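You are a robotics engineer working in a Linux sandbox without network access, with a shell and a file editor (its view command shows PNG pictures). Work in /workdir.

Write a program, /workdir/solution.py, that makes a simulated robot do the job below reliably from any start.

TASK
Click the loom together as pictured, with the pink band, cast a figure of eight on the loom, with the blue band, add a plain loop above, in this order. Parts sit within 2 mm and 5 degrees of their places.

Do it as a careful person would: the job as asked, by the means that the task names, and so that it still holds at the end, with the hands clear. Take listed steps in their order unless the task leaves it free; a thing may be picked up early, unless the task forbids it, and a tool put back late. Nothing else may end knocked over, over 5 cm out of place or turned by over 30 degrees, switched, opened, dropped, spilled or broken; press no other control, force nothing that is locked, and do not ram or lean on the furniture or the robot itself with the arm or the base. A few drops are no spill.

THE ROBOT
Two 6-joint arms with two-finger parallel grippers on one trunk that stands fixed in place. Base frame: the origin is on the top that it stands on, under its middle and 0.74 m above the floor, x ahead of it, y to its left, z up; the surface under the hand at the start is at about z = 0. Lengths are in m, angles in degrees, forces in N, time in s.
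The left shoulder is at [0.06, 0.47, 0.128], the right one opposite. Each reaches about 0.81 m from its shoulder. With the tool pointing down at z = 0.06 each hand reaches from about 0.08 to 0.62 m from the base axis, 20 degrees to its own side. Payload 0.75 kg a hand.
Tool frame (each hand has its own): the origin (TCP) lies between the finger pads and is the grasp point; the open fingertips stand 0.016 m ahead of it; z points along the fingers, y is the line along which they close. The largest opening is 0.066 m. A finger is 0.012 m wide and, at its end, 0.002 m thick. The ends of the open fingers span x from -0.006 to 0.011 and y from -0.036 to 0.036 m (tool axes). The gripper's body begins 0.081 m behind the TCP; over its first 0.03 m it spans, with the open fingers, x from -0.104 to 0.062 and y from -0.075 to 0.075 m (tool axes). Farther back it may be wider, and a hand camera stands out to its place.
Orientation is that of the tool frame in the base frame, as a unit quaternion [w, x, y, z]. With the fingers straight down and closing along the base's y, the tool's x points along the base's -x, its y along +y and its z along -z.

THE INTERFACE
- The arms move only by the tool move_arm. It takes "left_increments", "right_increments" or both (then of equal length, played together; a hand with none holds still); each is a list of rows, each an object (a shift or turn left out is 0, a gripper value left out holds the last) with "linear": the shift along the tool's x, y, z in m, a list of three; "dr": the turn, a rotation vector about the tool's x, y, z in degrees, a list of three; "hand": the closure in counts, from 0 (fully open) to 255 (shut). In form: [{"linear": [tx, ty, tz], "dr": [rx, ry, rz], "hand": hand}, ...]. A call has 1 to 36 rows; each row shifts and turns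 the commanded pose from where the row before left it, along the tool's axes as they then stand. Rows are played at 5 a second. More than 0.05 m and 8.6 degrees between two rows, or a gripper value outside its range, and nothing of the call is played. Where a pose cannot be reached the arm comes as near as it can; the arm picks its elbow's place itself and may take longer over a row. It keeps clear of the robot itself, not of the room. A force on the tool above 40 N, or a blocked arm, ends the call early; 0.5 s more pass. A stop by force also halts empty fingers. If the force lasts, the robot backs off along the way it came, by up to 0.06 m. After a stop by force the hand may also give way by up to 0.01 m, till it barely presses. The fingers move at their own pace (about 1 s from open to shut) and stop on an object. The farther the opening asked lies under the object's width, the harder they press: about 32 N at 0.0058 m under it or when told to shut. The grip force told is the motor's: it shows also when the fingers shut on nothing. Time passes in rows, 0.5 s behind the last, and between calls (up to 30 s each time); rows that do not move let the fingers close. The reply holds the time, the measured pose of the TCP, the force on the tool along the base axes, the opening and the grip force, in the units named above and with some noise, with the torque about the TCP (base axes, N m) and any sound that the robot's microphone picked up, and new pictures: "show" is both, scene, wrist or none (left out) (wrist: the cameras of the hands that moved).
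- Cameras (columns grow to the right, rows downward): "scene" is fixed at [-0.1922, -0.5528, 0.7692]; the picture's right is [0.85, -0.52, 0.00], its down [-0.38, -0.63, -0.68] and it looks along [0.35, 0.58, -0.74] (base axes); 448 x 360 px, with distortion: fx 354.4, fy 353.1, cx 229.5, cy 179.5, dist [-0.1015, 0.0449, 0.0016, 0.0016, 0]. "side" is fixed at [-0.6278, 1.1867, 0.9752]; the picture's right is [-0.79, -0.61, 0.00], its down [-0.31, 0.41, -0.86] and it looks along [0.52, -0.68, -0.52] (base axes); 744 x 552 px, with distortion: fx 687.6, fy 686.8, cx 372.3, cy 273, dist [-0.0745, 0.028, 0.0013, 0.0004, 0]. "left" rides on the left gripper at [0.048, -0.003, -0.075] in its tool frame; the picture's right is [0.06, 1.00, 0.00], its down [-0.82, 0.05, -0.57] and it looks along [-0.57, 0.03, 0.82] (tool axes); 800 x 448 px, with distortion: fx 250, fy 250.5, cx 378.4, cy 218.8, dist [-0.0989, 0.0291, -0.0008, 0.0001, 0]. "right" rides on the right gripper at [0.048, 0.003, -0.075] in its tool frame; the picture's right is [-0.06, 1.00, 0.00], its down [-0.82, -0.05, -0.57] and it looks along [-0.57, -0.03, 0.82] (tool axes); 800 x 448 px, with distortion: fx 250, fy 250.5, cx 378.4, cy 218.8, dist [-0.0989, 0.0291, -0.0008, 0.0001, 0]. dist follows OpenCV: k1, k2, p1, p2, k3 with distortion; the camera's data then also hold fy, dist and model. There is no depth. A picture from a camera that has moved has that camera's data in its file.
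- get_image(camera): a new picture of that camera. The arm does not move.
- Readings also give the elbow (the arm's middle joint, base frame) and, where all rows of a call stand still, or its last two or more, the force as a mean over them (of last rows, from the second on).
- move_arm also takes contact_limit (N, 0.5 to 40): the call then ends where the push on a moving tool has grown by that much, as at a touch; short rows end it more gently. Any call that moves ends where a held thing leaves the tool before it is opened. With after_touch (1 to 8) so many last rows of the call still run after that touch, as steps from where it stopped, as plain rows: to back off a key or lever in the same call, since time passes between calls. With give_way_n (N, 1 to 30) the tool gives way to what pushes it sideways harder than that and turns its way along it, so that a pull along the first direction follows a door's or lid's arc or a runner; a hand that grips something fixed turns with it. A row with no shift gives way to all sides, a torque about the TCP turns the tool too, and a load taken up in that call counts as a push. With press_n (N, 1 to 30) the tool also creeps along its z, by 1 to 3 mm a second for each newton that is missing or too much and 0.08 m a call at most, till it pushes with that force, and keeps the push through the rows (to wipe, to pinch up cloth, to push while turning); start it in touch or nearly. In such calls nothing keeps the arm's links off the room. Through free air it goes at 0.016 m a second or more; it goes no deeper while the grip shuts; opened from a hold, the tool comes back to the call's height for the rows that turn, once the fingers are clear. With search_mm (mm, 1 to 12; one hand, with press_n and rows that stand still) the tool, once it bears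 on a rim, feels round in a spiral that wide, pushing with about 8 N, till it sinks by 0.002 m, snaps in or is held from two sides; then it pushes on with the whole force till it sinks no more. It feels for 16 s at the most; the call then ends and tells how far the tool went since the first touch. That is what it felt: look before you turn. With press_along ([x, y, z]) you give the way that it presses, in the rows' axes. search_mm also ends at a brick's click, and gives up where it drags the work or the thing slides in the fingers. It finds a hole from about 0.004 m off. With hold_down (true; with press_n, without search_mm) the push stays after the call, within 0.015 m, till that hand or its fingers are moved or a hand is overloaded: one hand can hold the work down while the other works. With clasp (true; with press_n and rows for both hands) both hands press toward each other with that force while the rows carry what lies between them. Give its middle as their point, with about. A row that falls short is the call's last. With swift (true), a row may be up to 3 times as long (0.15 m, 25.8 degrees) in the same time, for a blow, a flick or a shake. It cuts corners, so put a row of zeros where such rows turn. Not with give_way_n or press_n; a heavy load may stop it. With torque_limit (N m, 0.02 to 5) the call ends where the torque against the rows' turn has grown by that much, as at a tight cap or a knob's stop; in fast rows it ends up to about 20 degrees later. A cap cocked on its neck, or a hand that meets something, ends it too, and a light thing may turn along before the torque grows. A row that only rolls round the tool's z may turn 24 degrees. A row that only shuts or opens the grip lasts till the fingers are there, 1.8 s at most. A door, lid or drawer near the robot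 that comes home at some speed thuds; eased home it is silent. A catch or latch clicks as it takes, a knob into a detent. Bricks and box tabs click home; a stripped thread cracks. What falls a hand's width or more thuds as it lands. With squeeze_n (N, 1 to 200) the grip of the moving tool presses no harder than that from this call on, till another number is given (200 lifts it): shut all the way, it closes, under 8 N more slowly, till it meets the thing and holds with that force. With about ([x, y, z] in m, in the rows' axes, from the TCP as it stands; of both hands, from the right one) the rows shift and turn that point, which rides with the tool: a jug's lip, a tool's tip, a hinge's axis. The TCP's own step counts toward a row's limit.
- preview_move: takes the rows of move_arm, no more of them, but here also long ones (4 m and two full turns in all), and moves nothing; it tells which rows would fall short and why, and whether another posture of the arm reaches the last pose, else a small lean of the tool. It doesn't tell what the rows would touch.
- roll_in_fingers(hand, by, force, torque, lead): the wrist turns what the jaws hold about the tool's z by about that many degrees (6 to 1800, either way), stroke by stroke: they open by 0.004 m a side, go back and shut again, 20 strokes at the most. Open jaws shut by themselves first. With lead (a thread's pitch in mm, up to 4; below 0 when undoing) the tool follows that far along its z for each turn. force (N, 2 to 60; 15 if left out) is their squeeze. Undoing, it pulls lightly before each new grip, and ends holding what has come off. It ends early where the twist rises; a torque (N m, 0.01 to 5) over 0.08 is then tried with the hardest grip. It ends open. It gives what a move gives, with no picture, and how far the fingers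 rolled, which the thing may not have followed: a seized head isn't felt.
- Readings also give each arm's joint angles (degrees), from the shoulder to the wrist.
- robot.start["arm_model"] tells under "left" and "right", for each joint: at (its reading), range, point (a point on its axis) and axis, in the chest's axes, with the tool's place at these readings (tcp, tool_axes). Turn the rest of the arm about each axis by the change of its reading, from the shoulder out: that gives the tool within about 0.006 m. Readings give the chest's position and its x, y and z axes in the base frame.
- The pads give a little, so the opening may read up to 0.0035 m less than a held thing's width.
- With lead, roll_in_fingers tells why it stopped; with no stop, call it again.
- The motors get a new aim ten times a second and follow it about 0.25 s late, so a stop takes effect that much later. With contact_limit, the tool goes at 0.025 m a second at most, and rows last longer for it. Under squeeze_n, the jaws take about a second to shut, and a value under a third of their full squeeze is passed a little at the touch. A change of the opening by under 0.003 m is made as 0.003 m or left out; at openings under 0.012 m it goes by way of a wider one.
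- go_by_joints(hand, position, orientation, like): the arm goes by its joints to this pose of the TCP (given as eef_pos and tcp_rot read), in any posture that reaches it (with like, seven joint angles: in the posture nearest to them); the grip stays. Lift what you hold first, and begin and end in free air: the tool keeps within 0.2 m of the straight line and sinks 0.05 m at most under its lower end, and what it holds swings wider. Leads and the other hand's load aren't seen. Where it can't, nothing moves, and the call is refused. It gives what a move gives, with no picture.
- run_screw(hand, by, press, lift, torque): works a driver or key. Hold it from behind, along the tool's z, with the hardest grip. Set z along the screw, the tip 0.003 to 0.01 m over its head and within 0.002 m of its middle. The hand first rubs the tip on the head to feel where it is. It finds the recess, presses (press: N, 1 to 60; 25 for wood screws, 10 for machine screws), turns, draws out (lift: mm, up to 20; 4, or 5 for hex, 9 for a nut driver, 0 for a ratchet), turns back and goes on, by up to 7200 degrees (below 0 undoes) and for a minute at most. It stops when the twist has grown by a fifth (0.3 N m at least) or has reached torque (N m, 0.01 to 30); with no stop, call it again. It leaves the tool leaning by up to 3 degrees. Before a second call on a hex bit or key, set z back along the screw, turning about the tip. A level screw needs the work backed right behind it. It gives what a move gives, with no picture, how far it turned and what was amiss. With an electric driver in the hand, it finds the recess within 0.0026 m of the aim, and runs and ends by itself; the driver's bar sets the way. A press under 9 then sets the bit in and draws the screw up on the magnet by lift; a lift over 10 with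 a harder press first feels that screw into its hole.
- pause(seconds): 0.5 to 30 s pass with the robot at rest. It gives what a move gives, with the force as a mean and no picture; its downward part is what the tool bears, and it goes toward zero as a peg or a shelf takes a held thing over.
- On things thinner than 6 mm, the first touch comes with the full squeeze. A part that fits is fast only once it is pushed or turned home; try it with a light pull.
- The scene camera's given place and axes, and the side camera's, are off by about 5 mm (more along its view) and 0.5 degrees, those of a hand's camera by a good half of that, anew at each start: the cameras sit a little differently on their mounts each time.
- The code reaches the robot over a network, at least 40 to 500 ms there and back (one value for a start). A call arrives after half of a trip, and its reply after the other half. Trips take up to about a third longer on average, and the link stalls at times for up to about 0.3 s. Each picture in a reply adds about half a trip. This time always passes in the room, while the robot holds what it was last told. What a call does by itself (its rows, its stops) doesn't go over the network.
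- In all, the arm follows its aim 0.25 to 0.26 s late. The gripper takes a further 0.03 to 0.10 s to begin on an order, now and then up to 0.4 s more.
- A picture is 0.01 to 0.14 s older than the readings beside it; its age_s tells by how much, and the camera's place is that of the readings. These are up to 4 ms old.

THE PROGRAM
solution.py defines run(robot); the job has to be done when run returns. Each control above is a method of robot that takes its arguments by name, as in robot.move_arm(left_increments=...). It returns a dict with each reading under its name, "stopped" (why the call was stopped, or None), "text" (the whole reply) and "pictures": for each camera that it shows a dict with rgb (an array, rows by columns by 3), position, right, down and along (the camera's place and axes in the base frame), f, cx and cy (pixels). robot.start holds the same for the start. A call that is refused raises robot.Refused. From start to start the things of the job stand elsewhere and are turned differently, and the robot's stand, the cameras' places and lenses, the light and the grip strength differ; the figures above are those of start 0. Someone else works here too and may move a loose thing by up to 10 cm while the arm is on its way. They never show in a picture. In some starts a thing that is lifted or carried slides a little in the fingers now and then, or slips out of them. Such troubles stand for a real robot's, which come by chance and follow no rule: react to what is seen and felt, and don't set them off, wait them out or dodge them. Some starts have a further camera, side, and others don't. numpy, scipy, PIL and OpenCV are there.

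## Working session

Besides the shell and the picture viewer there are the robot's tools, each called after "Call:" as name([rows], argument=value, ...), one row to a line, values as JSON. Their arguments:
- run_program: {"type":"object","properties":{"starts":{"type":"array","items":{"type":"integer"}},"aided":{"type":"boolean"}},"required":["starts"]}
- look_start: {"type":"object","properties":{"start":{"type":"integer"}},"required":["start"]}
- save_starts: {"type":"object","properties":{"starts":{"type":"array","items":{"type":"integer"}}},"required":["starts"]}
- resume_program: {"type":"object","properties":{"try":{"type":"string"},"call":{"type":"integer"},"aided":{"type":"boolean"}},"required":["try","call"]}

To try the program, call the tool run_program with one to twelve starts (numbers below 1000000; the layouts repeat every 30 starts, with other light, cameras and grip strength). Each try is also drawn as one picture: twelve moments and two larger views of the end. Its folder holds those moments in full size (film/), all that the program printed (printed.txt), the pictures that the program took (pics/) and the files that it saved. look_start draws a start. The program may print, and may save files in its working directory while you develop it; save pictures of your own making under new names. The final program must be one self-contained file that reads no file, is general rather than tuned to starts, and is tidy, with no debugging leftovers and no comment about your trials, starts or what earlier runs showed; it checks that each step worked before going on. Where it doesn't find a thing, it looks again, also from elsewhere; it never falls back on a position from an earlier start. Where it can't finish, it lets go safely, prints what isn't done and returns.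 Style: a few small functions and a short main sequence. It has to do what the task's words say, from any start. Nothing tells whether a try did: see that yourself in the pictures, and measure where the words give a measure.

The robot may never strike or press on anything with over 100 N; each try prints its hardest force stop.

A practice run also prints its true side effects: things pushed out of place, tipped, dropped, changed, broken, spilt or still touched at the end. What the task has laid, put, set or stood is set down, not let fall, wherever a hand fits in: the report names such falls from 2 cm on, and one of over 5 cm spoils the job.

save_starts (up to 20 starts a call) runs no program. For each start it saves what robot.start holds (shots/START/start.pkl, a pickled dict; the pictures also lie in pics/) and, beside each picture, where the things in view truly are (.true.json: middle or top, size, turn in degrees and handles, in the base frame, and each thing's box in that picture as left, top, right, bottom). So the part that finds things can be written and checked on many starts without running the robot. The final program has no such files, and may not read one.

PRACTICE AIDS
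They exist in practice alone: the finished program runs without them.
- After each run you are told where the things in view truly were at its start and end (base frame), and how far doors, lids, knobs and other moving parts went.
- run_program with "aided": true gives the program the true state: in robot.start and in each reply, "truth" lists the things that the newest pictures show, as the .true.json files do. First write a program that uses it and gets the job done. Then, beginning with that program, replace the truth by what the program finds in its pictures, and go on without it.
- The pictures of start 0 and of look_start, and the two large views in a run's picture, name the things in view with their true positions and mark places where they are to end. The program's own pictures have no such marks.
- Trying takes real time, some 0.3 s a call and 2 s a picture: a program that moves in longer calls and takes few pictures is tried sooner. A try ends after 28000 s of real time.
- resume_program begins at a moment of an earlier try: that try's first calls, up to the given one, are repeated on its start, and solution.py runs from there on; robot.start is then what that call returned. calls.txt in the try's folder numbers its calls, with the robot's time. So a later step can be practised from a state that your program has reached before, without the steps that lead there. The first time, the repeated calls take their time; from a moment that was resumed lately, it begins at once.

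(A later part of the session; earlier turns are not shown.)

```bash
cd /workdir; cat src/40_scene.py
```

```text
# ---------------------------------------------------------------- the table

MAP_STEP = 0.002
MAP_X, MAP_Y = np.arange(-0.24, 0.6, MAP_STEP), np.arange(-0.7, 0.7, MAP_STEP)
MAP = np.stack(np.meshgrid(MAP_X, MAP_Y, [0.0], indexing='ij'), -1)[:, :, 0]
# The robot's own feet, shoulders and mast, as upright cylinders: x, y to both sides, radius, height.
FIXTURES = [(0.06, 0.47, 0.105, 0.04), (-0.08, 0.47, 0.09, 0.09), (0.06, 0.47, 0.06, 0.2),
            (0.0, 0.0, 0.057, 0.085), (-0.025, 0.0, 0.03, 1.0), (-0.065, 0.0, 0.03, 1.0), (-0.105, 0.0, 0.03, 1.0)]
STAND = 0.11
# The board and the band stand, as boxes: how far ahead of the board's middle, half sizes, height.
FITTINGS = [(0, (0.043, 0.141), 0.011), (0, (0.012, 0.163), 0.006), (0, (0.025, 0.101), 0.017),
            (STAND, (0.014, 0.052), 0.015), (STAND, (0.013, 0.073), 0.006), (STAND, (0.003, 0.036), 0.025)]
PARK, HUB = (0.27, 0.47, 0.24), (0.24, 0.25, 0.18)
SURVEY = [(0.3, 0.4, -15), (0.3, 0.14, -15), (0.24, 0.3, 0), (0.2, 0.14, 0), (0.08, 0.2, 0), (-0.03, 0.22, 10)]


def mapped(views, measure, height=0.0, cells=MAP):
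    """For each cell of the table map, the mean of measure(view) over the views that show it, the nearest first."""
    total, weights = np.zeros(cells.shape[:2]), np.full(cells.shape[:2], 1e-9)
    for view in views:
        pixels = view.project(cells + [0, 0, height])
        weight = sample(view.free, pixels) / norm(cells - view.pose[:3, 3], axis=-1) ** 4
        total += weight * sample(np.float32(measure(view)), pixels)
        weights += weight
    return total / weights


def shows_table(view):
    colours = cv2.blur(view.rgb, (3, 3))
    blue, magenta = view.tints(colours)
    return (abs(blue) < 0.075) & (abs(magenta) < 0.05) & (colours.mean(-1) > 60)


def shows_board(view):
    colours = cv2.blur(view.rgb, (3, 3))
    blue, magenta = view.tints(colours)
    return (blue > 0.3) & (abs(magenta) < 0.15) & (colours.mean(-1) > 55)


def on_map(values, points):
    return ndimage.map_coordinates(values, ((points[:, :2] - MAP[0, 0, :2]) / MAP_STEP).T, order=0, mode='nearest')


def raise_box(heights, pose, half, top):
    """Enter a box with these half sizes, round a pose, in a map of heights."""
    corners = carry(pose, [[x * half[0], y * half[1], 0] for x, y in ((-1, -1), (-1, 1), (1, 1), (1, -1))])
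    cells = (corners[:, 1::-1] - MAP[0, 0, 1::-1]) / MAP_STEP
    box = cv2.fillConvexPoly(np.zeros(heights.shape, np.uint8), np.int32(cells.round()), 1) > 0
    heights[box] = np.maximum(heights[box], top)


class Scene:
    """What is known of the table: the board's pose, bare places and how high things stand."""

    def __init__(self, robot):
        self.robot = robot
        self.arms = [Arm(robot, 'left'), Arm(robot, 'right')]
        self.board = self.casting = None
        self.fixed = self.heights = np.zeros(MAP.shape[:2])
        self.table = np.zeros(MAP.shape[:2], bool)
        self.loose, self.seated = [], []
        self.sides = -0.63, 0.63

    def raised(self, arm, pose, height):
        """Joint angles for this pose lifted to a height, and drawn toward the shoulder as far as that needs."""
        inward = (arm.shoulder - pose[:3, 3]) * [1, 1, 0]
        inward *= np.sign(norm(inward) - 0.3) / norm(inward)
        poses = (shift(*inward * back + [0, 0, max(height - pose[2, 3], 0)]) @ pose for back in np.arange(0, 0.2, 0.01))
        return arm.solve(next((lifted for lifted in poses if arm.reaches(lifted)), pose))

    def travel(self, arm, goal, **options):
        """Take the hand through free air, by the lowest way that clears everything."""
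        if not arm.reaches(goal, -1):
            raise Trouble('a place is out of reach')
        ends = arm.joints, arm.solve(goal)
        hub = arm.solve(shift(*np.array(HUB) * [1, arm.sign, 1]) @ DOWN)
        hub[5] = (ends[0][5] + ends[1][5]) / 2
        ways = [way_through(ends)] + [way_through([ends[0], self.raised(arm, arm.pose, height), *middle,
                                                   self.raised(arm, goal, height), ends[1]])
                                      for middle in ([], [hub]) for height in (0.07, 0.09, 0.13, 0.18)]

        def room(way):
            return np.array([self.clearance(arm, joints, LOADED_HULL) for joints in way])

        def cramp(way):
            return np.maximum(min(0.03, room(ends).min()) - room(way), 0).sum().round(2)

        arm.follow(min(ways, key=cramp), **options)

    def park(self, arm):
        arm.tweak = np.eye(4)
        self.travel(arm, shift(*np.array(PARK) * [1, arm.sign, 1]) @ DOWN)

    def make_way(self, arm):
        other = self.arms[arm.sign > 0]
        if norm(other.pose[:3, 3] - np.array(PARK) * [1, other.sign, 1]) > 0.03:
            self.park(other)

    def survey(self, arm):
        """Pictures of this arm's half of the table."""
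        views = []
        for x, y, tilt in SURVEY:
            self.travel(arm, flat(x, y * arm.sign, 0, 0.21) @ turn('y', tilt) @ DOWN, opening=FULL_OPEN)
            views.append(arm.look())
        return views

    def map_heights(self, views):
        """Whatever large hides the table ahead is taken to rise like a leaning card."""
        bare = mapped(views, shows_table) > 0.7
        hidden = ndimage.binary_opening(~bare & (MAP[..., 0] > self.board[0, 3] + 0.125), np.ones((24, 40)))
        beyond_foot = np.cumsum(np.maximum.accumulate(hidden), 0) * MAP_STEP
        self.fixed = ndimage.maximum_filter(np.minimum(2 * beyond_foot + 0.012 * (beyond_foot > 0), 0.27), (5, 13))
        self.table = ndimage.minimum_filter(ndimage.maximum_filter(bare, 21), 21)
        self.sides = MAP_Y[bare[(MAP_X > 0.15) & (MAP_X < 0.4)].mean(0) > 0.3][[0, -1]]
        for ahead, half, top in FITTINGS:
            raise_box(self.fixed, self.board @ shift(ahead), half, top)
        for x, y, radius, top in FIXTURES:
            self.fixed[np.hypot(MAP[..., 0] - x, abs(MAP[..., 1]) - y) < radius] = top
        self.map_parts()

    def map_parts(self, without=None):
        self.heights = self.fixed.copy()
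        for part in self.loose + self.seated:
            if part is not without:
                raise_box(self.heights, *part.box(part.pose))

    def height_at(self, points):
        return on_map(self.heights, points)

    def clearance(self, arm, joints, hull=HAND_HULL):
        """By how much the hand clears everything on the table, and the elbow the table's sides."""
        points, elbow = carry(arm.pose_at(joints), hull), arm.elbow(joints)[1]
        return min((points[:, 2] - self.height_at(points)).min(), elbow - self.sides[0] - 0.01, self.sides[1] - elbow - 0.01)

    def allows(self, arm, pose, room=0.012, margin=2.0):
        return arm.reaches(pose, margin) and self.clearance(arm, arm.solve(pose)) > room

    def permits(self, arm, poses):
        """Whether the robot's own guard lets the tool take these poses, one after the other."""
        near = poses[-1][:3, 3]
        if norm((near - arm.shoulder)[:2]) > 0.24 and norm(near[:2]) > 0.2:
            return True
        hub = arm.solve(shift(*np.array(HUB) * [1, arm.sign, 1]) @ DOWN)
        return arm.may_go([hub, self.raised(arm, poses[0], 0.13)] + [arm.solve(pose) for pose in poses])

    def find_board(self, views):
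        """A first guess of the board's pose: the blue-grey patch of its size."""
        blue = mapped(views, shows_board, BOARD_TOP) > 0.4
        labels, count = ndimage.label(ndimage.binary_opening(ndimage.binary_closing(blue, iterations=4), iterations=6))
        guesses = []
        for label in range(1, count + 1):
            centre, size, angle = cv2.minAreaRect(np.float32(MAP[labels == label][:, :2] / MM))
            miss = norm(np.sort(size) * MM - 2 * BOARD_HALF)
            guesses.append((miss, *np.array(centre) * MM, wrap(2 * (angle + 90 * (size[0] > size[1]))) / 2))
        if not guesses or min(guesses)[0] > 0.12:
            return None
        return flat(*min(guesses)[1:])

    def board_views(self, arm, count=8):
        """Pictures of the board from postures that differ as much as they can."""
        poses = [self.board @ flat(0, aside * arm.sign, yaw, height) @ turn('y', tilt) @ DOWN @ shift(-back)
                 for aside in (0.03, 0.1, 0.17, 0.24) for yaw in range(0, 360, 45)
                 for tilt, height, back in ((0, 0.07, 0.02), (0, 0.13, 0.03), (30, 0.09, 0.03), (-20, 0.09, 0.0))]
        poses = [pose for pose in poses if self.allows(arm, pose, 0.04, 6)]
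        rim = carry(self.board, [[x * BOARD_HALF[0], y * BOARD_HALF[1], 0] for x in (-1, 1) for y in (-1, -0.5, 0, 0.5, 1)])
        poses = [pose for pose in poses if arm.sees(pose, rim).sum() > 6]
        joints = np.array([arm.solve(pose) for pose in poses]).reshape(-1, 6)
        if len(poses) < 4:
            raise Trouble('the board cannot be seen from enough sides')
        chosen = [int(abs(joints[:, 5]).argmin())]
        while len(chosen) < min(count, len(poses)):
            apart = norm((joints[:, None] - joints[chosen]) * [2, 1, 1, 1, 1, 0.4], axis=-1)
            chosen.append(int(apart.min(1).argmax()))
        views = []
        for index in sorted(chosen, key=lambda i: joints[i, 5]):
            self.travel(arm, poses[index])
            views.append(arm.look())
        return views

    def calibrate(self, views):
        """Fit joint offsets, camera mounts and the board's pose to pictures of the board and of the fingers."""
        mounts, board = [arm.mount for arm in self.arms], self.board
        doubt = np.r_[np.tile([2.5] * 6 + [2, 3, 4, 0.3, 0.3, 0.3] + [4, 2, 0.7, 0.2, 0.25, 0.01], 2), 30, 30, 10]

        def adopt(x):
            for arm, mount, part in zip(self.arms, mounts, (x[:18], x[18:36])):
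                arm.offsets, arm.mount = part[:6], mount @ nudge(part[6:12])
                arm.stand = shift(*arm.shoulder) @ nudge(part[12:]) @ shift(*-arm.shoulder)
            self.board = board @ nudge([x[36], x[37], 0, 0, 0, x[38]])

        def camera(view):
            return inv(self.board) @ view.arm.pose_at(view.joints) @ view.arm.mount

        def weigh(information, noise):
            return np.linalg.cholesky(inv(inv(information + 1e-6 * np.eye(6)) + np.diag(np.square(noise)))).T

        def misses(x):
            adopt(x)
            return np.concatenate([x / doubt] + [weight @ step_between(seen, view.arm.mount if own else camera(view))
                                                 for view, own, seen, weight in sights])

        fingers = []
        for view in views:
            seen, information, count = fit_fingers(view, view.arm.mount)
            if count > 50:
                fingers.append((view, True, seen, weigh(information, [0.6] * 3 + [0.1] * 3)))
        x = np.zeros(39)
        for spread, reaches in ((15, (60, 35, 20, 10, 5, 3)), (5, (20, 10, 5, 3)), (2, (8, 4, 3))):
            sights = list(fingers)
            for view in views:
                seen, information, count = fit_board(view, camera(view), [spread] * 3 + [spread / 3] * 3, reaches)
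                if count > 60:
                    sights.append((view, False, seen, weigh(information, [0.3] * 3 + [0.09] * 3)))
            fit = least_squares(misses, x, loss='soft_l1', max_nfev=12, diff_step=None, x_scale=doubt)
            x = fit.x
            adopt(x)
            cost = fit.cost  #DBG
        for view in views:
            view.pose = self.board @ camera(view)
        note_calibration(self, sights, views); say('calib', len(fingers), len(sights) - len(fingers), round(cost))  #DBG

    def prepare(self):
        """Look the table over and calibrate both arms; gives the pictures."""
        views = []
        for arm in self.arms:
            self.park(arm)
        for arm in self.arms:
            own = self.survey(arm)
            arm.table_tint = np.median(np.concatenate(
                [np.reshape([tint[:150:4, 200:600:4] for tint in view.tints()], (2, -1)) for view in own], 1), 1)
            views += own
            self.park(arm)
        self.board = self.find_board(views)
        if self.board is None:
            raise Trouble('the loom board was not found')
        self.map_heights(views)
        for arm in self.arms:
            views += self.board_views(arm)
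            self.park(arm)
        self.calibrate(views)
        self.map_heights(views)
        return views
```

```bash
cd /workdir; cat src/50_handling.py
```

```text
# ---------------------------------------------------------------- the parts as they are handled

# The tool's pose on a part, the opening to come with, the width to expect and the squeeze.
Grip = namedtuple('Grip', 'pose opening width squeeze')


def reach_down(lean, yaw):
    """The tool's pose round the lowest point of its fingertips, leaning about the line along which they close."""
    corner = TIP + np.array([(lean != 0) + 4.5 * np.sign(lean), 0, 0]) * MM
    return turn('z', yaw) @ turn('y', -lean) @ DOWN @ shift(*-corner)


class Cross:
    """A cross piece; its frame is in the middle of its underside, x along it."""

    name = 'cross piece'
    home_grips = [Grip(shift(z=5.5 * MM) @ reach_down(0, yaw), 0.026, 0.013, 200) for yaw in (0, 180)]
    spare_grips = [Grip(shift(z=1.5 * MM) @ reach_down(lean, yaw + way), opening, width, 15)
                   for lean in (0, 30, -30) for way, opening, width in ((0, 0.024, 0.013), (90, 0.05, 0.039)) for yaw in (0, 180)]
    rests = [np.eye(4)]
    lead_in, ways = 3 * MM, (0, 180)

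    def __init__(self, pose):
        self.pose = pose

    def box(self, pose):
        return pose, (0.022, 0.008), pose[2, 3] + 0.009

    def grips(self, pose):
        return self.home_grips + self.spare_grips

    def fit(self, view, guess, doubt):
        return fit_cross(view, guess, doubt)


class Bar:
    """A peg bar; its frame is in the middle of its underside, x along it and z along the pegs."""

    name = 'peg bar'
    home_grips = [Grip(shift(z=2 * MM) @ reach_down(0, yaw), 0.022, 0.008, 200) for yaw in (0, 180)]
    # Round two neighbouring pegs, with the fingers' lowest point on the table as the bar lies.
    peg_grips = [Grip(inv(ON_ITS_SIDE) @ shift(along * MM, -4.5 * MM, 0.5 * MM) @ reach_down(lean, yaw), 0.034, 0.025, 15)
                 for along in (0, -20, 20, -40, 40) for lean, yaw in ((47, 90), (-42, -90), (0, 90), (0, -90))]
    rests = [np.eye(4), ON_ITS_SIDE]
    lead_in, ways = 6.5 * MM, (0,)

    def __init__(self, pose):
        self.pose = pose

    def box(self, pose):
        middle = flat(*carry(pose, [0, 0, PEG_TOP / 2 * MM])[:2], yaw_of(pose))
        return middle, (0.055, 0.005 if upright(pose) else 0.012), pose[2, 3] + (0.023 if upright(pose) else 0.005)

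    def grips(self, pose):
        return self.home_grips if upright(pose) else self.peg_grips

    def fit(self, view, guess, doubt):
        pose, contrast = fit_bar(view, guess, doubt)
        view.count = contrast  #DBG
        return pose if contrast > 0.055 else None


def upright(pose):
    return pose[2, 2] > 0.7


def find_parts(scene, views):
    """Enter the loose parts that these pictures show."""
    scene.loose = []
    scene.map_parts()
    sightings = [(view, pose) for view in views for pose in spot_crosses(view)]
    for view, pose in sorted(sightings, key=lambda sighting: norm((sighting[0].pose - sighting[1])[:3, 3])):
        if scene.height_at(pose[None, :3, 3])[0] < 0.012 and all(
                norm((pose - part.pose)[:2, 3]) > 0.014 for part in scene.loose):
            pose = fit_cross(view, pose, resting(pose, 4, 8), (6, 3, 2))
            scene.loose += [Cross(pose)] * (pose is not None)
    scene.map_parts()
    open_table = scene.table & ~ndimage.binary_dilation(scene.heights > 0)
    bars = []
    for score, cell, yaw in spot_combs(mapped(views, sparkle, 4.5 * MM), open_table, MAP_STEP):
        pose = flat(*MAP[cell][:2], yaw)
        if score > 0.1 and all((abs(step_between(bar, pose)[:2]) > [100, 16]).any() for bar in bars):
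            bars.append(pose)
    scene.loose += [Bar(pose @ ON_ITS_SIDE) for pose in bars[:4]]
    scene.map_parts()


# ---------------------------------------------------------------- planning

def over(tool):
    """The pose from which a part is looked at before it is gripped."""
    return shift(z=0.03) @ tool @ shift(-0.01)


def can_hold(scene, arm, grip, pose, margin=2.0):
    """Whether the hand fits round a part at this pose, and can come and go."""
    tool = pose @ grip.pose
    if not all(scene.allows(arm, place, margin=margin) for place in (tool, over(tool))):
        return False
    fingers = carry(tool, finger_points(grip.opening))
    return bool((scene.height_at(fingers) <= np.maximum(fingers[:, 2], 0)).all())


def holds(scene, part, pose, margin=2.0):
    return ((arm, grip) for grip in part.grips(pose) for arm in scene.arms if can_hold(scene, arm, grip, pose, margin))


def free_places(scene, part, rest):
    """Poses in which the part could rest on the open table, those near the board and between the arms first."""
    room = ndimage.distance_transform_edt(scene.table & (scene.heights == 0)) * MAP_STEP
    spots = MAP[::8, ::8][(room > 0.016)[::8, ::8] & (norm(MAP[::8, ::8], axis=-1) > 0.1)]
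    spots = spots[np.argsort(norm(spots - scene.board[:3, 3] * [1, 0, 0], axis=1))][:400]
    for x, y, _ in spots:
        for yaw in range(0, 360, 30):
            middle, half, _ = part.box(flat(x, y, yaw) @ rest)
            if on_map(room, carry(middle, np.linspace(-1, 1, 9)[:, None] * [half[0], 0, 0])).min() > half[1] + 0.008:
                yield flat(x, y, yaw) @ rest


def plan(scene, part, seats):
    """How many moves take the part to one of these seats, and the first move's arm, grip and goal."""
    scene.map_parts(without=part)
    ends = [(arm, grip, seat) for seat in seats for grip in part.home_grips for arm in scene.arms
            if scene.allows(arm, seat @ grip.pose) and scene.allows(arm, over(seat @ grip.pose))]
    ends.sort(key=lambda end: -ease(end[0], end[2] @ end[1].pose))

    def permitted(arm, grip, pose):
        return scene.permits(arm, [over(pose @ grip.pose), pose @ grip.pose])

    def moves(options, goals):
        return ((arm, grip, goal) for goal in goals for arm, grip in options if can_hold(scene, arm, grip, goal, 4))

    def finishes(pose, margin):
        return (end for end in ends if upright(pose) and can_hold(scene, *end[:2], pose, margin))

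    for arm, grip, seat in finishes(part.pose, 2):
        if permitted(arm, grip, part.pose) and permitted(arm, grip, seat):
            return 1, (arm, grip, seat)
    first = list(islice((hold for hold in holds(scene, part, part.pose) if permitted(*hold, part.pose)), 4))
    stands = list(islice((place for place in free_places(scene, part, np.eye(4)) if any(finishes(place, 4))), 300))
    for move in moves(first, stands):
        if permitted(*move):
            return 2, move
    for rest in part.rests if first else []:
        for move in moves(first, free_places(scene, part, rest)):
            if any(moves(list(islice(holds(scene, part, move[2], 4), 4)), stands[::3])) and permitted(*move):
                return 3, move
    raise Trouble('no way was found to bring a %s to its seat' % part.name)


def ease(arm, tool):
    """How comfortable a pose is: the arm not stretched and the wrist not wound up."""
    joints = arm.solve(tool)
    return min(joints[2], 70) - abs(joints[5]) / 30


# ---------------------------------------------------------------- handling

def resting(pose, across, spin):
    """The doubt about a part that rests on the table: it may only shift along it and spin."""
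    up = abs(pose[2, :3]).round()
    return np.r_[across * (1 - up), spin * up] + 0.02


def rise(arm, height=0.03):
    goal = shift(z=height) @ arm.pose
    for _ in range(3):
        if arm.pose[2, 3] < goal[2, 3] - 0.005:
            arm.move(goal, stride=0.012)


def descend(arm, tool):
    """Bring the open fingers down to a pose from over it."""
    arm.move(shift(z=0.014) @ tool)
    arm.settle(shift(z=0.014) @ tool, 1.5, 3.0, 3)
    for _ in range(3):
        arm.move(shift(z=0.006) @ tool, stride=0.004)
        n = len(TRACE)  #DBG
        arm.land(tool, 0.7)
        miss = (arm.pose - tool)[:3, 3] / MM
        say('  down', sum(t[0] == 'land' for t in TRACE[n:]), miss, step_between(tool, arm.pose)[3:], arm.force)  #DBG
        if miss[2] > -1.5 and norm(miss[:2]) < 1.5:
            break
    arm.relax()


def pick(scene, arm, part, grip):
    """Find the part again from close by, grip it and lift it; gives its pose in the tool's frame."""
    scene.travel(arm, over(part.pose @ grip.pose), opening=grip.opening)
    pose = part.fit(arm.look(), part.pose, resting(part.pose, 2, 3))
    say('  located', VIEWS[-1].name, VIEWS[-1].count, None if pose is None else step_between(part.pose, pose))  #DBG
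    if pose is None:
        raise Trouble('a %s is not where it was' % part.name)
    part.pose = pose
    descend(arm, pose @ grip.pose)
    arm.grip(0, grip.squeeze)
    say('  gripped', arm.width, step_between(pose @ grip.pose, arm.pose), arm.force)  #DBG
    if abs(arm.width - grip.width) > 0.003:
        raise Trouble('a %s was missed' % part.name)
    held = inv(arm.pose) @ pose
    held[1, 3] = inv(grip.pose)[1, 3]
    rise(arm, 0.025)
    return held


def let_go(arm, opening):
    arm.relax()
    arm.grip(opening)
    rise(arm)


def put_down(scene, arm, part, grip, held, goal):
    scene.travel(arm, shift(z=0.02) @ goal @ inv(held))
    pose = part.fit(arm.look(), arm.pose @ held, [1.5, 1.5, 1.5, 3, 3, 3])  #DBG
    say('  carried', VIEWS[-1].name, VIEWS[-1].count, None if pose is None else step_between(arm.pose @ held, pose), arm.width)  #DBG
    tool = goal @ inv(held)
    arm.move(shift(z=0.005) @ tool, stride=0.008)
    arm.land(tool, 1.5, 2 * MM)
    say('  put', step_between(tool, arm.pose), arm.force)  #DBG
    part.pose = shift(*(arm.pose @ held - goal)[:2, 3]) @ goal
    let_go(arm, grip.opening)


def sight_board(scene, arm):
    """A picture, with the arm's calibration touched up so that it shows the board in its place."""
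    view = arm.look()
    seen, _, count = fit_board(view, inv(scene.board) @ view.pose, [1.0] * 3 + [0.1] * 3, (8, 4, 3))
    if count > 60:
        arm.tweak = scene.board @ seen @ inv(view.pose) @ arm.tweak
        say('  tweak', count, (scene.board @ seen - view.pose)[:3, 3] / MM)  #DBG
        view.pose = scene.board @ seen
    return view


def click_in(scene, arm, part, grip, held, seat):
    """Line the part up with its seat and push it home."""
    scene.travel(arm, shift(z=0.03) @ seat @ inv(held))
    arm.snapped = False
    for x, y in ((0, 0), (0, 0), (0.8, 0), (-0.8, 0), (0, 0.7), (0, -0.7)):
        arm.move(shift(z=part.lead_in + 0.006) @ seat @ inv(held), stride=0.008)
        pose = part.fit(sight_board(scene, arm), arm.pose @ held, [2, 0.7, 0.6, 0.5, 1, 1.5])
        say('  in hand', VIEWS[-1].name, VIEWS[-1].count, None if pose is None else step_between(arm.pose @ held, pose))  #DBG
        if pose is None:
            raise Trouble('a %s was lost' % part.name)
        held = inv(arm.pose) @ pose
        n = len(TRACE)  #DBG
        arm.land(seat @ shift(x * MM, y * MM, part.lead_in) @ inv(held), 0.4, part.lead_in)
        say('  landed', sum(t[0] == 'land' for t in TRACE[n:]), step_between(seat, arm.pose @ held), arm.force)  #DBG
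        for force in range(7, 35, 3):
            if arm.snapped or force > 13 and (arm.pose @ held - seat)[2, 3] > 3 * MM:
                break
            arm.push(force)
            say('  push', force, step_between(seat, arm.pose @ held), arm.force, arm.snapped)  #DBG
        if arm.snapped or force == 34:
            break
        arm.relax()
    let_go(arm, grip.opening)
    pose = part.fit(sight_board(scene, arm), seat, [1, 1, 1, 0.5, 0.5, 1])
    say('  seated', arm.snapped, VIEWS[-1].name, VIEWS[-1].count, None if pose is None else step_between(seat, pose))  #DBG
    if not arm.snapped:
        raise Trouble('a %s did not snap in' % part.name)
    part.pose = seat
    scene.loose.remove(part)
    scene.seated.append(part)


def look_again(scene):
    views = []
    for arm in scene.arms:
        scene.make_way(arm)
        views += scene.survey(arm)
    find_parts(scene, views)
    say('found', [(p.name[0], p.pose[:2, 3] * 1e3) for p in scene.loose])  #DBG


def fill_seat(scene, kind, seat):
    """Bring the handiest part of a kind to a seat and click it in."""
    seats = [scene.board @ seat @ turn('z', yaw) for yaw in kind.ways]
    for _ in range(8):
        plans = []
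        for part in scene.loose:
            if isinstance(part, kind):
                try:
                    plans.append((*plan(scene, part, seats), part))
                except Trouble:
                    pass
        if not plans:
            look_again(scene)
            continue
        count, (arm, grip, goal), part = min(plans, key=lambda entry: entry[0])
        say(kind.name, count, arm.side, part.pose[:2, 3] / MM, '->', goal[:2, 3] / MM, np.round(yaw_of(goal)), 'tilt', np.round(np.degrees(np.arccos(-(part.pose @ grip.pose)[2, 2]))))  #DBG
        scene.map_parts(without=part)
        scene.make_way(arm)
        try:
            held = pick(scene, arm, part, grip)
            if count == 1:
                return click_in(scene, arm, part, grip, held, goal)
            put_down(scene, arm, part, grip, held, goal)
            checkpoint(scene, 'put down')  #DBG
        except Trouble as trouble:
            trouble_seen(scene, arm, trouble)  #DBG
            if 'snap' in str(trouble) or arm.width > 0.004 and abs(arm.width - grip.opening) > 0.003:
                raise
            let_go(arm, grip.opening)
            look_again(scene)
    raise Trouble('no %s could be brought to its seat' % kind.name)
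```

```bash
cd /workdir; cat src/60_bands.py src/70_main.py; cat dev/hooks.py; cat tools/build.py; cat tools/common.py
```

```text
# ---------------------------------------------------------------- the bands

# How a band shows in a picture's tints, whether it is crossed, and how far down the pegs it goes (mm).
Band = namedtuple('Band', 'name shade crossed depth')
PINK = Band('pink band', lambda blue, magenta: np.minimum(-blue / 0.3, magenta / 0.5), True, 11)
BLUE = Band('blue band', lambda blue, magenta: np.minimum((blue - 0.55) / 0.4, (0.25 - magenta) / 0.2), False, 6)
RING, RING_MIDDLE, PINCH = 8.3 * MM, 15 * MM, 2.5 * MM
SEAT, ROW = 13.6 * MM, 16.7 * MM


def band_colour(view, band, points):
    """How clearly a picture shows the band's colour at these rows of points (0 to 1)."""
    return sample(np.float32(np.clip(band.shade(*view.tints()), 0, 1)), view.project(points))


def pinch(scene, arm, ring):
    """A tool pose that takes the top of a standing ring, whose axis is its frame's x, by its faces."""
    for lean in (0, 15, -15, 30, -30):
        for yaw in (90, -90):
            pose = ring @ turn('x', lean) @ shift(z=RING - PINCH) @ turn('z', yaw) @ DOWN @ shift(*-TIP)
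            if all(scene.allows(arm, shift(z=z) @ pose, margin=4) for z in (0, 0.05)) and arm.solve(pose)[2] > 35:
                return pose
    raise Trouble('the band stand is out of reach')


def take_band(scene, arm, band):
    """Find a band in the stand by its colour, pinch its top and lift it out."""
    ring, outline = scene.board @ shift(STAND, 0, RING_MIDDLE), carry(turn('y', 90), circle(0, 9.3, 0, 40))
    for height, along in ((0.05, 45), (0.025, 5)):
        scene.travel(arm, shift(z=height) @ pinch(scene, arm, ring), opening=0.03)
        places = np.mgrid[-6:6.1:0.5, -along:along:0.5, :1].reshape(3, -1).T * MM
        scores = band_colour(arm.look(), band, carry(ring, places[:, None] + outline)).mean(1)
        if scores.max() < 0.15:
            raise Trouble('the %s is not in the stand' % band.name)
        ring = ring @ shift(*places[scores > 0.85 * scores.max()].mean(0))
        say('  ring', VIEWS[-1].name, round(scores.max(), 2), step_between(scene.board @ shift(STAND, 0, RING_MIDDLE), ring)[:2])  #DBG
    arm.grip(0.014)
    descend(arm, pinch(scene, arm, ring))
    arm.grip(0)
    rise(arm, 0.04)


class Casting:
    """The last two pegs of a row: one hand casts on them, leaning outward, while the other watches along the row.

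    Places are in mm from the top of the inner peg: x toward the outer peg, y aside and z up.
    """

    def __init__(self, scene, arm, row, spin, twist):
        self.scene, self.arm, self.watcher = scene, arm, scene.arms[arm.sign > 0]
        self.pegs = scene.board @ flat(row, 0.09 * arm.sign, 90 * arm.sign, SEAT + PEG_TOP * MM)
        self.spin, self.twist, self.aside = spin, twist, 0.0

    def tool(self, x, z, twisted):
        place = shift(x * MM, self.aside * MM, z * MM)
        return self.pegs @ place @ turn('y', 45) @ turn('z', 90 + self.spin + twisted * self.twist) @ DOWN @ shift(*-TIP)

    def is_possible(self):
        poses = [self.tool(*stop) for stop in ((3, 30, 0), (2, 4, 0), (12, 5, 0.33), (12, 5, 0.67), (27, -11, 1), (38, 20, 1))]
        return (all(self.scene.allows(self.arm, pose, margin=4) for pose in poses)
                and abs(np.diff([self.arm.solve(pose)[5] for pose in poses])).max() < 90 and self.viewpoint() is not None)

    def viewpoint(self):
        """A pose of the watching hand with its camera over the row, clear of the casting hand."""
        sights = carry(self.pegs, np.array([[x, y, 0] for x in (-10, 28) for y in (-10, 10)]) * MM)
        hull = np.r_[HAND_HULL, finger_points(FULL_OPEN)]
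        for back, tilt, yaw in product((0.03, 0.045, 0.06), (20, 35, 50, 5), (180, 160, 200, 135, 225, 90, 270)):
            place = shift(-back, 0, 0.11) @ turn('y', -tilt) @ turn('z', yaw) @ DOWN @ shift(*-self.watcher.mount[:3, 3])
            if (carry(place, hull)[:, 0].max() < -0.015 and self.scene.allows(self.watcher, self.pegs @ place, 0.02, 4)
                    and self.watcher.sees(self.pegs @ place, sights).all()):
                return self.pegs @ place
        return None

    def steer(self, stops, within=1.0):
        for stop in stops:
            self.arm.move(self.tool(*stop), stride=0.005)
            self.arm.settle(self.tool(*stop), within, max(within, 1.0), 4)
            say('    steer', stop, round(self.aside, 1), (inv(self.pegs) @ self.arm.pose - inv(self.pegs) @ self.tool(*stop))[:3, 3] / MM, self.arm.force)  #DBG

    def strands(self, view, band, x, z):
        """The middle and the width of the band where it passes a place along the row; no width if it does not."""
        points = np.moveaxis(np.mgrid[x - 0.5:x + 0.6:0.5, -15:15:0.2, z:z + 0.5][..., 0], 0, -1)
        colour = band_colour(view, band, carry(self.pegs, points * MM)).mean(0)
        asides = points[0, colour > max(0.2, 0.4 * colour.max()), 1]
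        if x in (-2, 3.5, 20): say('    strands', view.name, band.name, x, z, round(colour.max(), 2), asides[[0, -1]] if len(asides) else None)  #DBG
        return ((asides[0] + asides[-1]) / 2, asides[-1] - asides[0]) if len(asides) else (0.0, 0.0)

    def is_on(self, view, band):
        """Whether the band's strands part round both pegs, and cross between them if they should."""
        middles, widths = np.transpose([self.strands(view, band, x, -0.8 * band.depth) for x in range(2, 19, 2)])
        say('    on', view.name, band.name, middles.round(1), widths.round(1))  #DBG
        parted = min(widths[:3].max(), widths[-3:].max()) > 4.8 and widths[2:-2].all() and np.median(abs(middles)) < 1.2
        return parted and (widths[2:-2].min() < 3.5 if band.crossed else np.median(widths) > 6)

    def hook(self, band):
        """Hang the band on the inner peg, twist it if need be, and stretch it over the outer peg."""
        self.steer([(3, 14, 0)])
        middle, width = self.strands(sight_board(self.scene, self.watcher), band, -2, 9)
        if not width:
            raise Trouble('the %s was lost' % band.name)
        self.aside -= middle * (width > 10)
        self.steer([(2, 4, 0), (12, 4, 0)])
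        self.aside = 0.0
        self.steer([(12, 5, share / 3) for share in (1, 2, 3) if band.crossed], 2.0)
        self.steer([(27, 4, band.crossed)])

    def lower(self, band):
        """Centre the stretched band and lower it behind the outer peg; tells whether it went round both."""
        for _ in range(4):
            view = self.watcher.look()
            middle, width = self.strands(view, band, 20, 2)
            if not width or not self.strands(view, band, 3.5, -3)[1]:
                return False
            if abs(middle) > 0.7:
                self.aside -= middle * 27 / 20
            else:
                self.steer([(27, -3, band.crossed), (27, -band.depth, band.crossed)], 0.7)
                if self.is_on(self.watcher.look(), band):
                    return True
            self.steer([(27, 4, band.crossed)], 0.7)
        return False

    def lay(self, band):
        """Cast the band that the hand holds, and let go of it."""
        for attempt in range(4):
            self.scene.travel(self.arm, self.tool(3, 30, 0))
            if attempt == 0:
                sight_board(self.scene, self.arm)
                self.scene.travel(self.watcher, self.viewpoint(), opening=FULL_OPEN)
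                checkpoint(self.scene, 'band in hand')  #DBG
            self.hook(band)
            if self.lower(band):
                self.arm.grip(0.004)
                low = -band.depth
                return self.steer([(31, low + 1, band.crossed), (38, low + 6, band.crossed), (38, 20, band.crossed)], 3.0)
            self.steer([(27, 14, band.crossed), (15, 30, band.crossed)], 3.0)
        raise Trouble('the %s did not go round the pegs' % band.name)


def choose_casting(scene):
    arms = sorted(scene.arms, key=lambda arm: norm(arm.shoulder - scene.board[:3, 3]))
    turns = (0, 180), (15, 165), (-15, 180), (15, 150), (-30, 180), (30, 150)
    for arm, (spin, twist), row, sense in product(arms, turns, (ROW, -ROW), (1, -1)):
        casting = Casting(scene, arm, row, spin * sense, twist * sense)
        if casting.is_possible():
            return casting
    raise Trouble('no two pegs are within reach')


def cast(scene, band):
    """Take a band from the stand and lay it round the two pegs."""
    scene.map_parts()
    scene.casting = casting = scene.casting or choose_casting(scene)
    say(band.name, casting.arm.side, casting.spin, casting.twist, (inv(scene.board) @ casting.pegs)[:2, 3] / MM); EXTRA['A'] = casting.pegs  #DBG
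    scene.make_way(casting.arm)
    take_band(scene, casting.arm, band)
    casting.lay(band)
    view = casting.watcher.look()
    if not all(casting.is_on(view, laid) for laid in {PINK, band}):
        raise Trouble('the %s does not lie as it should' % band.name)


# ---------------------------------------------------------------- the job

JOB = ([('cross piece %d' % (n + 1), fill_seat, Cross, flat(0, y, 0, SEAT))
        for n, y in enumerate((0.09, 0.03, -0.03, -0.09))]
       + [('peg bar %d' % (n + 1), fill_seat, Bar, flat(x, y, -90, SEAT))
          for n, (x, y) in enumerate(((ROW, 0.06), (ROW, -0.06), (-ROW, 0.06), (-ROW, -0.06)))]
       + [('the pink figure of eight', cast, PINK), ('the blue loop', cast, BLUE)])


def run(robot):
    scene, left = Scene(robot), list(JOB)
    try:
        find_parts(scene, scene.prepare()[:12])
        if STATE: left = left[scene.done:]  #DBG
        say('found', [(p.name[0], p.pose[:2, 3] * 1e3) for p in scene.loose])  #DBG
        while left:
            scene.done = len(JOB) - len(left); checkpoint(scene, 'before ' + left[0][0])  #DBG
            _, step, *details = left[0]
            step(scene, *details)
            left.pop(0)
    except (Trouble, robot.Refused) as trouble:
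        print('Stopped, as %s. Not done: %s.' % (trouble, ', '.join(name for name, *_ in left)))
    for arm in scene.arms:
        scene.park(arm)

# ================= dev hooks
import pickle, time, copy, traceback, base64
np.set_printoptions(precision=2, suppress=True, linewidth=200)
VAR = [0.25, 0.5, 0.5]; TRACE = []; VIEWS = []; CALLS = []; EXTRA = {}; TRUTH = []
def say(*a):
    with open('dbg.txt', 'a') as f: print(*a, file=f)
def trouble_seen(scene, arm, trouble):
    print('TROUBLE', SPY.n + BASE_CALL, trouble, 'w=%.4f' % arm.width); say('TROUBLE', SPY.n + BASE_CALL, trouble, arm.width, arm.pose[:3, 3] / MM, arm.reply['text'][-300:] if arm.reply['stopped'] else '')
    checkpoint(scene, 'trouble')
class Spy:
    def __init__(s, r): s.r = r; s.start = r.start; s.Refused = r.Refused; s.n = 0; s.pics = {}; s.t = 0
    def __getattr__(s, k):
        f = getattr(s.r, k)
        def g(**kw):
            o = f(**kw); s.n += 1; s.t = o.get('t', s.t)
            if 'truth' in o: s.truth = o['truth']; TRUTH.append((s.n, o['truth']))
            for c in o.get('pictures', {}): s.pics[c] = s.pics.get(c, 0) + 1
            CALLS.append((k, kw, {a: b for a, b in o.items() if a not in ('pictures',)}))
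            if o.get('stopped') or 'sound' in o.get('text', '') or 'heard' in o.get('text', ''):
                say('   [call %d t=%s]' % (s.n + BASE_CALL, s.t), o.get('stopped'), [l for l in o['text'].split('\n') if 'sound' in l or 'heard' in l])
            return o
        return g
def note_view(v):
    v.name = '%s%d' % (v.arm.side[0], SPY.pics[v.arm.side]); v.call = SPY.n
    VIEWS.append(v)
    if len(VIEWS) > 60: VIEWS[-60].rgb = VIEWS[-60].rgb if getattr(VIEWS[-60], 'keep', 0) or len(VIEWS) < 100 else None
def note_calibration(scene, sights, views):
    EXTRA['sights'] = [(v.name, own, seen, w) for v, own, seen, w in sights]
def arm_state(a): return {k: v for k, v in a.__dict__.items() if k not in ('robot', 'reply', 'open_view')}
def scene_state(sc): return dict(arms=[arm_state(a) for a in sc.arms], rest={k: v for k, v in sc.__dict__.items() if k not in ('robot', 'arms', 'casting')})
def pack(st):
    r = st['rest']; r.pop('heights'); r['fixed'] = np.float16(r['fixed'])
    for k in ('loose', 'seated'): r[k] = [(type(p).__name__, p.__dict__) for p in r[k]]
    return st
def unpack(r):
    r['fixed'] = r['heights'] = np.float64(r['fixed'])
    for k in ('loose', 'seated'):
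        L = []
        for n, d in r[k]:
            p = globals()[n].__new__(globals()[n]); p.__dict__.update(d); L.append(p)
        r[k] = L
    return r
def checkpoint(sc, name):
    say('  ck', name, SPY.n + BASE_CALL)
    pickle.dump(pack(scene_state(sc)), open('ck_%d.pkl' % (SPY.n + BASE_CALL), 'wb'))
def restore(robot):
    import zlib
    st = pickle.loads(zlib.decompress(base64.b64decode(STATE)))
    sc = Scene.__new__(Scene); sc.robot = robot; sc.__dict__.update(unpack(st['rest'])); sc.arms = []
    for d in st['arms']:
        a = Arm.__new__(Arm); a.__dict__.update(d); [a.__dict__.setdefault(*kv) for kv in (('driven', np.ones(6, bool)), ('sense', np.zeros(6)), ('slack', SLACK), ('snapped', False))]; a.robot = robot; a.reply = robot.start; sc.arms.append(a); a.open_view = View(a, robot.get_image(camera=a.side)['pictures'][a.side]); a.open_view.width = FULL_OPEN
    sc.casting = None; sc.map_parts(); sc.__dict__.setdefault('done', len(sc.seated))
    return sc
_run = globals().get("run")
def run(robot):
    global SPY
    SPY = Spy(robot); t0 = time.process_time()
    if STATE:
        g = globals(); cls, fp = Scene, find_parts
        def once(*a): g['find_parts'] = fp
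        def make(r):
            g['Scene'] = cls; sc = restore(r); cls.prepare = lambda s: []; g['find_parts'] = once; return sc
        if not globals().get('OWN_RESTORE'): g['Scene'] = make
    try: _run(SPY)
    except BaseException: traceback.print_exc(file=__import__('sys').stdout); print('CRASH')
    vs = [dict({k: x for k, x in v.__dict__.items() if k not in ('rgb', 'arm', 'free', 'last') and not k.startswith('_')}, arm=arm_state(v.arm)) for v in VIEWS]
    pickle.dump(dict(trace=TRACE, views=vs, calls=CALLS, extra=EXTRA, truth=TRUTH), open('log.pkl', 'wb'))
    print('cpu %.0f calls %d t %.0f' % (time.process_time() - t0, SPY.n, SPY.t))
import sys,glob,re,base64,zlib
# build.py final | build.py dev [mainfile] [checkpoint.pkl]
mode=sys.argv[1]
parts=sorted(glob.glob('/workdir/src/*.py'))
main=sys.argv[2] if len(sys.argv)>2 and sys.argv[2]!='-' else None
s=''.join(open(p).read() for p in parts)
if mode=='final':
    s=''.join(l for l in s.splitlines(True) if '#DBG' not in l)
    s=re.sub(r'\n{4,}','\n\n\n',s).rstrip()+'\n'
else:
    if main: s+='\n'+open(main).read()
    s+=open('/workdir/dev/hooks.py').read()
    if len(sys.argv)>3:
        s+="\nSTATE=%r\nBASE_CALL=%d\n"%(base64.b64encode(zlib.compress(open(sys.argv[3],'rb').read())).decode(),int(re.findall(r'ck_(\d+)',sys.argv[3])[0]))
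    else: s+="\nSTATE=None\nBASE_CALL=0\n"
compile(s,'solution.py','exec')
open('/workdir/solution.py' if mode!='lib' else '/workdir/tools/lib.py','w').write(s)
import sys, pickle, glob, json, os
sys.path.insert(0, '/workdir/tools')
import numpy as np, cv2
import lib
from lib import *
np.set_printoptions(precision=2, suppress=True, linewidth=200)
def rundir(r):
    return '/workdir/runs/' + r if os.path.isdir('/workdir/runs/' + r) else sorted(glob.glob('/workdir/runs/%s*' % r))[-1]
def loadrun(r):
    d = rundir(r)
    log = pickle.load(open(d + '/log.pkl', 'rb'))
    pics = {s[0]: [f for f in sorted(glob.glob(d + '/pics/*_%s.png' % s), key=lambda f: int(os.path.basename(f).split('_')[0])) if not os.path.basename(f).startswith('000_')] for s in ('left', 'right')}
    for k in pics:
        n = sum(st['name'][0] == k for st in log['views'])
        if log['views'] and len(pics[k]) > n and log.get('resumed', True): pics[k] = pics[k][len(pics[k]) - max([int(st['name'][1:]) for st in log['views'] if st['name'][0] == k] or [0]):]
    views = {}
    for st in log['views']:
        v = View.__new__(View); v.__dict__.update(st)
        a = Arm.__new__(Arm); a.__dict__.update(st['arm']); v.arm = a
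        v.file = pics[v.name[0]][int(v.name[1:]) - 1]
        v.rgb = cv2.imread(v.file)[..., ::-1].astype(np.float32)
        views[v.name] = v
    return log, views
def loadck(r, n=None):
    d = rundir(r)
    fs = sorted(glob.glob(d + '/ck_*.pkl'), key=lambda f: int(f.split('_')[-1][:-4]))
    st = pickle.load(open(fs[-1] if n is None else (d + '/ck_%d.pkl' % n if n > 20 else fs[n]), 'rb'))
    sc = Scene.__new__(Scene); sc.loose = []; sc.seated = []; sc.__dict__.update(unpack(st['rest']) if 'fixed' in st['rest'] else st['rest']); sc.arms = []
    for x in st['arms']:
        a = Arm.__new__(Arm); a.__dict__.update(x); sc.arms.append(a)
    return sc
def ortho(v, frame, x0, x1, y0, y1, z, res, pose=None):
    X, Y = np.meshgrid(np.arange(x1, x0, -res), np.arange(y1, y0, -res), indexing='ij')
    uv = np.float32(v.project(carry(frame, np.stack([X, Y, X * 0 + z], -1)), pose))
    return cv2.remap(v.rgb, uv[..., 0], uv[..., 1], cv2.INTER_CUBIC)
def save(name, im):
    cv2.imwrite('/workdir/v/' + name + '.png', np.clip(im, 0, 255).astype(np.uint8)[..., ::-1] if im.ndim == 3 else np.clip(im, 0, 255).astype(np.uint8))
def tile(ims, n, labels=None):
    ims = [np.ascontiguousarray(np.clip(i if i.ndim == 3 else np.dstack([i] * 3), 0, 255).astype(np.uint8)) for i in ims]
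    if labels is not None:
        for i, l in zip(ims, labels): cv2.putText(i, str(l), (3, 13), 0, 0.45, (255, 0, 0), 1)
    H = max(i.shape[0] for i in ims) + 2; W = max(i.shape[1] for i in ims) + 2
    ims = [cv2.copyMakeBorder(i, 0, H - i.shape[0], 0, W - i.shape[1], 0) for i in ims]
    while len(ims) % n: ims.append(ims[0] * 0)
    return np.vstack([np.hstack(ims[i:i + n]) for i in range(0, len(ims), n)])
def crop(v, centre, half, scale, pts=None, pose=None, rot=True):
    """crop round a 3D point (or pixel), enlarged, with 3D points drawn"""
    c = v.project(np.array(centre, float), pose) if len(centre) == 3 else np.array(centre, float)
    hx, hy = (half, half) if np.isscalar(half) else half
    M = np.array([[scale, 0, (hx - c[0]) * scale], [0, scale, (hy - c[1]) * scale]], float)
    im = np.clip(cv2.warpAffine(v.rgb, M, (int(2 * hx * scale), int(2 * hy * scale)), flags=cv2.INTER_CUBIC), 0, 255).astype(np.uint8)
    if pts is not None:
        for p in v.project(np.array(pts, float), pose):
            q = M @ np.r_[p, 1]; cv2.circle(im, (int(round(q[0] * 16)), int(round(q[1] * 16))), 16, (0, 255, 0), -1, cv2.LINE_AA, 4)
    return np.ascontiguousarray(im[::-1, ::-1]) if rot else im
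def recal(r):
    """re-run the calibration of a run offline; gives scene and views sharing its arms"""
    log, V = loadrun(r); sc = loadck(r, 0)
    for a in sc.arms:
        a.offsets = np.zeros(6); a.stand = np.eye(4)
    A = {a.side: a for a in sc.arms}
    for v in V.values(): v.arm = A[v.arm.side]
    n = max(i for i, v in enumerate(V.values()) if v.name in [s[0] for s in log['extra']['sights']])
    views = list(V.values())[:n + 1]
    for v in V.values(): v.pose = v.arm.pose_at(v.joints) @ v.arm.mount
    sc.calibrate(views)
    for v in V.values(): v.pose = v.arm.pose_at(v.joints) @ v.arm.mount
    return log, V, sc, views
RUNS = ['013_start0'] + ['014_start%d' % i for i in (1, 3, 9, 12, 14, 17, 21, 25)]
def cached(r):
    f = '/workdir/v/cal_%s.pkl' % r
    if not os.path.exists(f):
        log, V, sc, views = recal(r)
        for v in V.values(): v.rgb = np.uint8(v.rgb)
        pickle.dump((log, V, sc, views), open(f, 'wb'))
    log, V, sc, views = pickle.load(open(f, 'rb'))
    for v in V.values(): v.rgb = np.float32(v.rgb)
    sc.loose = []; sc.seated = []
    return log, V, sc, views
```

```bash
cd /workdir; ls runs | tail -20; ls tools dev; cat tools/t49.py; cat tools/show.py; cat tools/truth.py; cat runs/036_start1/dbg.txt | tail -40
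```

```text
022_start0
023_start0
024_start0
025_start0
026_start0
027_start0
028_start0
029_start0
030_start0
031_start0
032_start0
033_start0
034_start0
035_start0
036_start1
036_start2
036_start3
036_start4
036_start5
036_start6
dev:
hooks.py
m1.py
m10.py
m11.py
m12.py
m13.py
m2.py
m3.py
m4.py
m5.py
m6.py
m7.py
m8.py
m9.py

tools:
band.py
base0.py
build.py
common.py
grid.py
kin.py
lib.py
mont.py
show.py
survey.py
t1.py
t10.py
t11.py
t12.py
t13.py
t14.py
t15.py
t16.py
t17.py
t18.py
t19.py
t2.py
t20.py
t21.py
t22.py
t23.py
t24.py
t25.py
t26.py
t27.py
t28.py
t29.py
t3.py
t30.py
t31.py
t32.py
t33.py
t34.py
t35.py
t36.py
t37.py
t38.py
t39.py
t4.py
t40.py
t41.py
t42.py
t43.py
t44.py
t45.py
t46.py
t47.py
t48.py
t49.py
t5.py
t6.py
t7.py
t8.py
t9.py
truth.py
vis0.py
"""replay the commanded way of a call: t49.py run call"""
from common import *
r,n=sys.argv[1],int(sys.argv[2])
log=pickle.load(open(rundir(r)+'/log.pkl','rb')); sc=loadck(r); sc.map_parts()
k,kw,o=log['calls'][n-1]; side='left' if 'left_increments' in kw else 'right'; a=sc.arms[side=='right']
prev=[c for c in log['calls'][:n-1] if c[0]=='move_arm'][-1][2]; a.read(prev); cmd=a.forward(a.joints)
for i,row in enumerate(kw[side+'_increments']):
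    cmd=cmd@nudge(np.r_[np.array(row.get('linear',[0,0,0]))/MM,row.get('dr',[0,0,0])]); q=a.backward(cmd); P=a.pose_at(q)
    pts=carry(P,HAND_HULL); c=pts[:,2]-sc.height_at(pts)
    print(i+1,q.round(),(P[:3,3]/MM).round(),'tilt %.0f'%np.degrees(np.arccos(-P[2,2])),'clear %.0f'%(c.min()/MM),HAND_HULL[c.argmin()]/MM)
a.read(o); print('after',a.joints.round(),a.pose[:3,3]/MM,a.force); print(o['text'][:600])
"""show.py run name1,name2.. [half] [scale] [ncol]: crops round the fingertips"""
from common import *
log,V=loadrun(sys.argv[1])
names=list(V) if sys.argv[2]=='all' else sys.argv[2].split(',')
half=eval(sys.argv[3]) if len(sys.argv)>3 else 80
scale=float(sys.argv[4]) if len(sys.argv)>4 else 2.5
n=int(sys.argv[5]) if len(sys.argv)>5 else 4
ims=[]
for k in names:
    v=V[k]; c=v.project(np.array([0.003,0,0.019]),v.arm.mount)
    ims.append(crop(v,c,half,scale) if half else v.rgb[::-1,::-1])
save('a',tile(ims,n,names))
import json,glob
def things(s):
    T={}
    for f in glob.glob(f'/workdir/shots/{s%30}/pics/*.true.json'):
        for t in json.load(open(f))['things']: T[(t['name'],tuple(t['centre']))]=t
    return list(T.values())
  ck before cross piece 1 63
cross piece 1 right [ 209.1  -307.02] -> [232.59 -37.89] 1.0 tilt 0.0
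  located r15 227 [ 0.19 -0.12 -0.    0.    0.   -0.09]
  down 3 [0.58 0.92 0.58] [ 0.22  0.04 -0.08] [-1.7 -1.7  0.5]
  gripped 0.0127 [ 0.09 -1.59 -0.88  0.24  0.17 -0.15] [-0.49 -1.04 -0.36]
  tweak 160 [ 0.54  0.39 -0.41]
  in hand r16 109 [ 0.2   0.07 -0.7  -0.11  0.45 -0.18]
  landed 2 [-0.2  -0.13  0.48 -0.1  -0.08  0.29] [ 1.6  4.7 -0.5]
  push 7 [ 0.18  0.52  0.    0.25 -0.31  0.25] [1.43 3.36 2.73] False
  push 10 [ 0.18  0.52  0.    0.25 -0.31  0.15] [0.32 0.7  3.92] False
  push 13 [ 0.09  0.33 -0.01  0.22 -0.3   0.16] [-0.11 -0.59  6.26] False
  push 16 [ 0.28  0.23 -0.2   0.2  -0.3   0.14] [ 0.76  0.88 11.47] False
  push 19 [ 0.07  0.1  -0.27  0.28 -0.32  0.15] [ 1.5  2.8 20.9] False
  push 22 [ 0.03  0.12 -0.18  0.31 -0.25  0.08] [-0.21 -0.93 18.51] False
   [call 88 t=218.4] None ['heard: snap']
  push 25 [ 0.35  0.21 -1.02  0.41 -0.3   0.06] [ 1.17  3.06 22.35] True
  tweak 211 [ 0.2  -0.11  0.25]
  seated True r17 218 [ 0.06  0.2   0.1  -0.41  0.6   0.16]
  ck before cross piece 2 92
cross piece 1 right [  23.17 -247.07] -> [233.41 -97.88] 1.0 tilt 0.0
  located r18 227 [-0.55 -0.38 -0.   -0.    0.   -0.25]
  down 4 [0.75 1.07 0.31] [ 0.27 -0.    0.36] [-0.7 -1.7  1.3]
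  gripped 0.0127 [-0.72 -1.32  0.02  0.21 -0.06  0.43] [-0.44  0.64  0.48]
  tweak 179 [-0.56  0.2   0.11]
  in hand r19 116 [-0.1   0.07 -1.04 -0.26  1.1  -0.72]
  landed 4 [ 1.83  0.18  1.95 -0.04 -0.32 -0.21] [-1.6 -2.3  5.8]
  push 7 [ 1.89  0.2   1.86 -0.05 -0.35 -0.28] [-0.19 -1.37  6.51] False
  push 10 [ 1.84  0.08  1.76 -0.11 -0.4  -0.2 ] [1.14 2.07 7.56] False
  push 13 [ 1.61  0.01  1.5  -0.02 -0.24 -0.18] [ 1.02  1.77 11.47] False
  push 16 [ 1.49 -0.02  1.03 -0.06 -0.22 -0.27] [ 0.06  0.52 13.16] False
  push 19 [ 1.7   0.12  0.7  -0.03 -0.24 -0.28] [ 0.4   0.83 20.59] False
  push 22 [ 1.65  0.12  0.75  0.02 -0.18 -0.36] [ 0.18  0.79 20.45] False
  push 25 [ 1.65  0.12  0.75  0.01 -0.18 -0.26] [ 1.24  1.21 24.2 ] False
  push 28 [ 1.65  0.12  0.75  0.02 -0.18 -0.36] [ 0.14  0.38 26.98] False
  push 31 [ 1.69  0.1   0.75 -0.02 -0.25 -0.28] [-0.28 -1.19 27.65] False
  push 34 [ 1.69  0.1   0.66 -0.02 -0.24 -0.28] [-0.05  0.61 29.05] False
  tweak 236 [-0.06 -0.54  0.15]
  seated False r20 228 [ 1.51 -0.17  2.84 -0.17 -0.2  -0.4 ]
TROUBLE 126 a cross piece did not snap in 0.0257 [238.84 -96.84  65.58] 
  ck trouble 126
```

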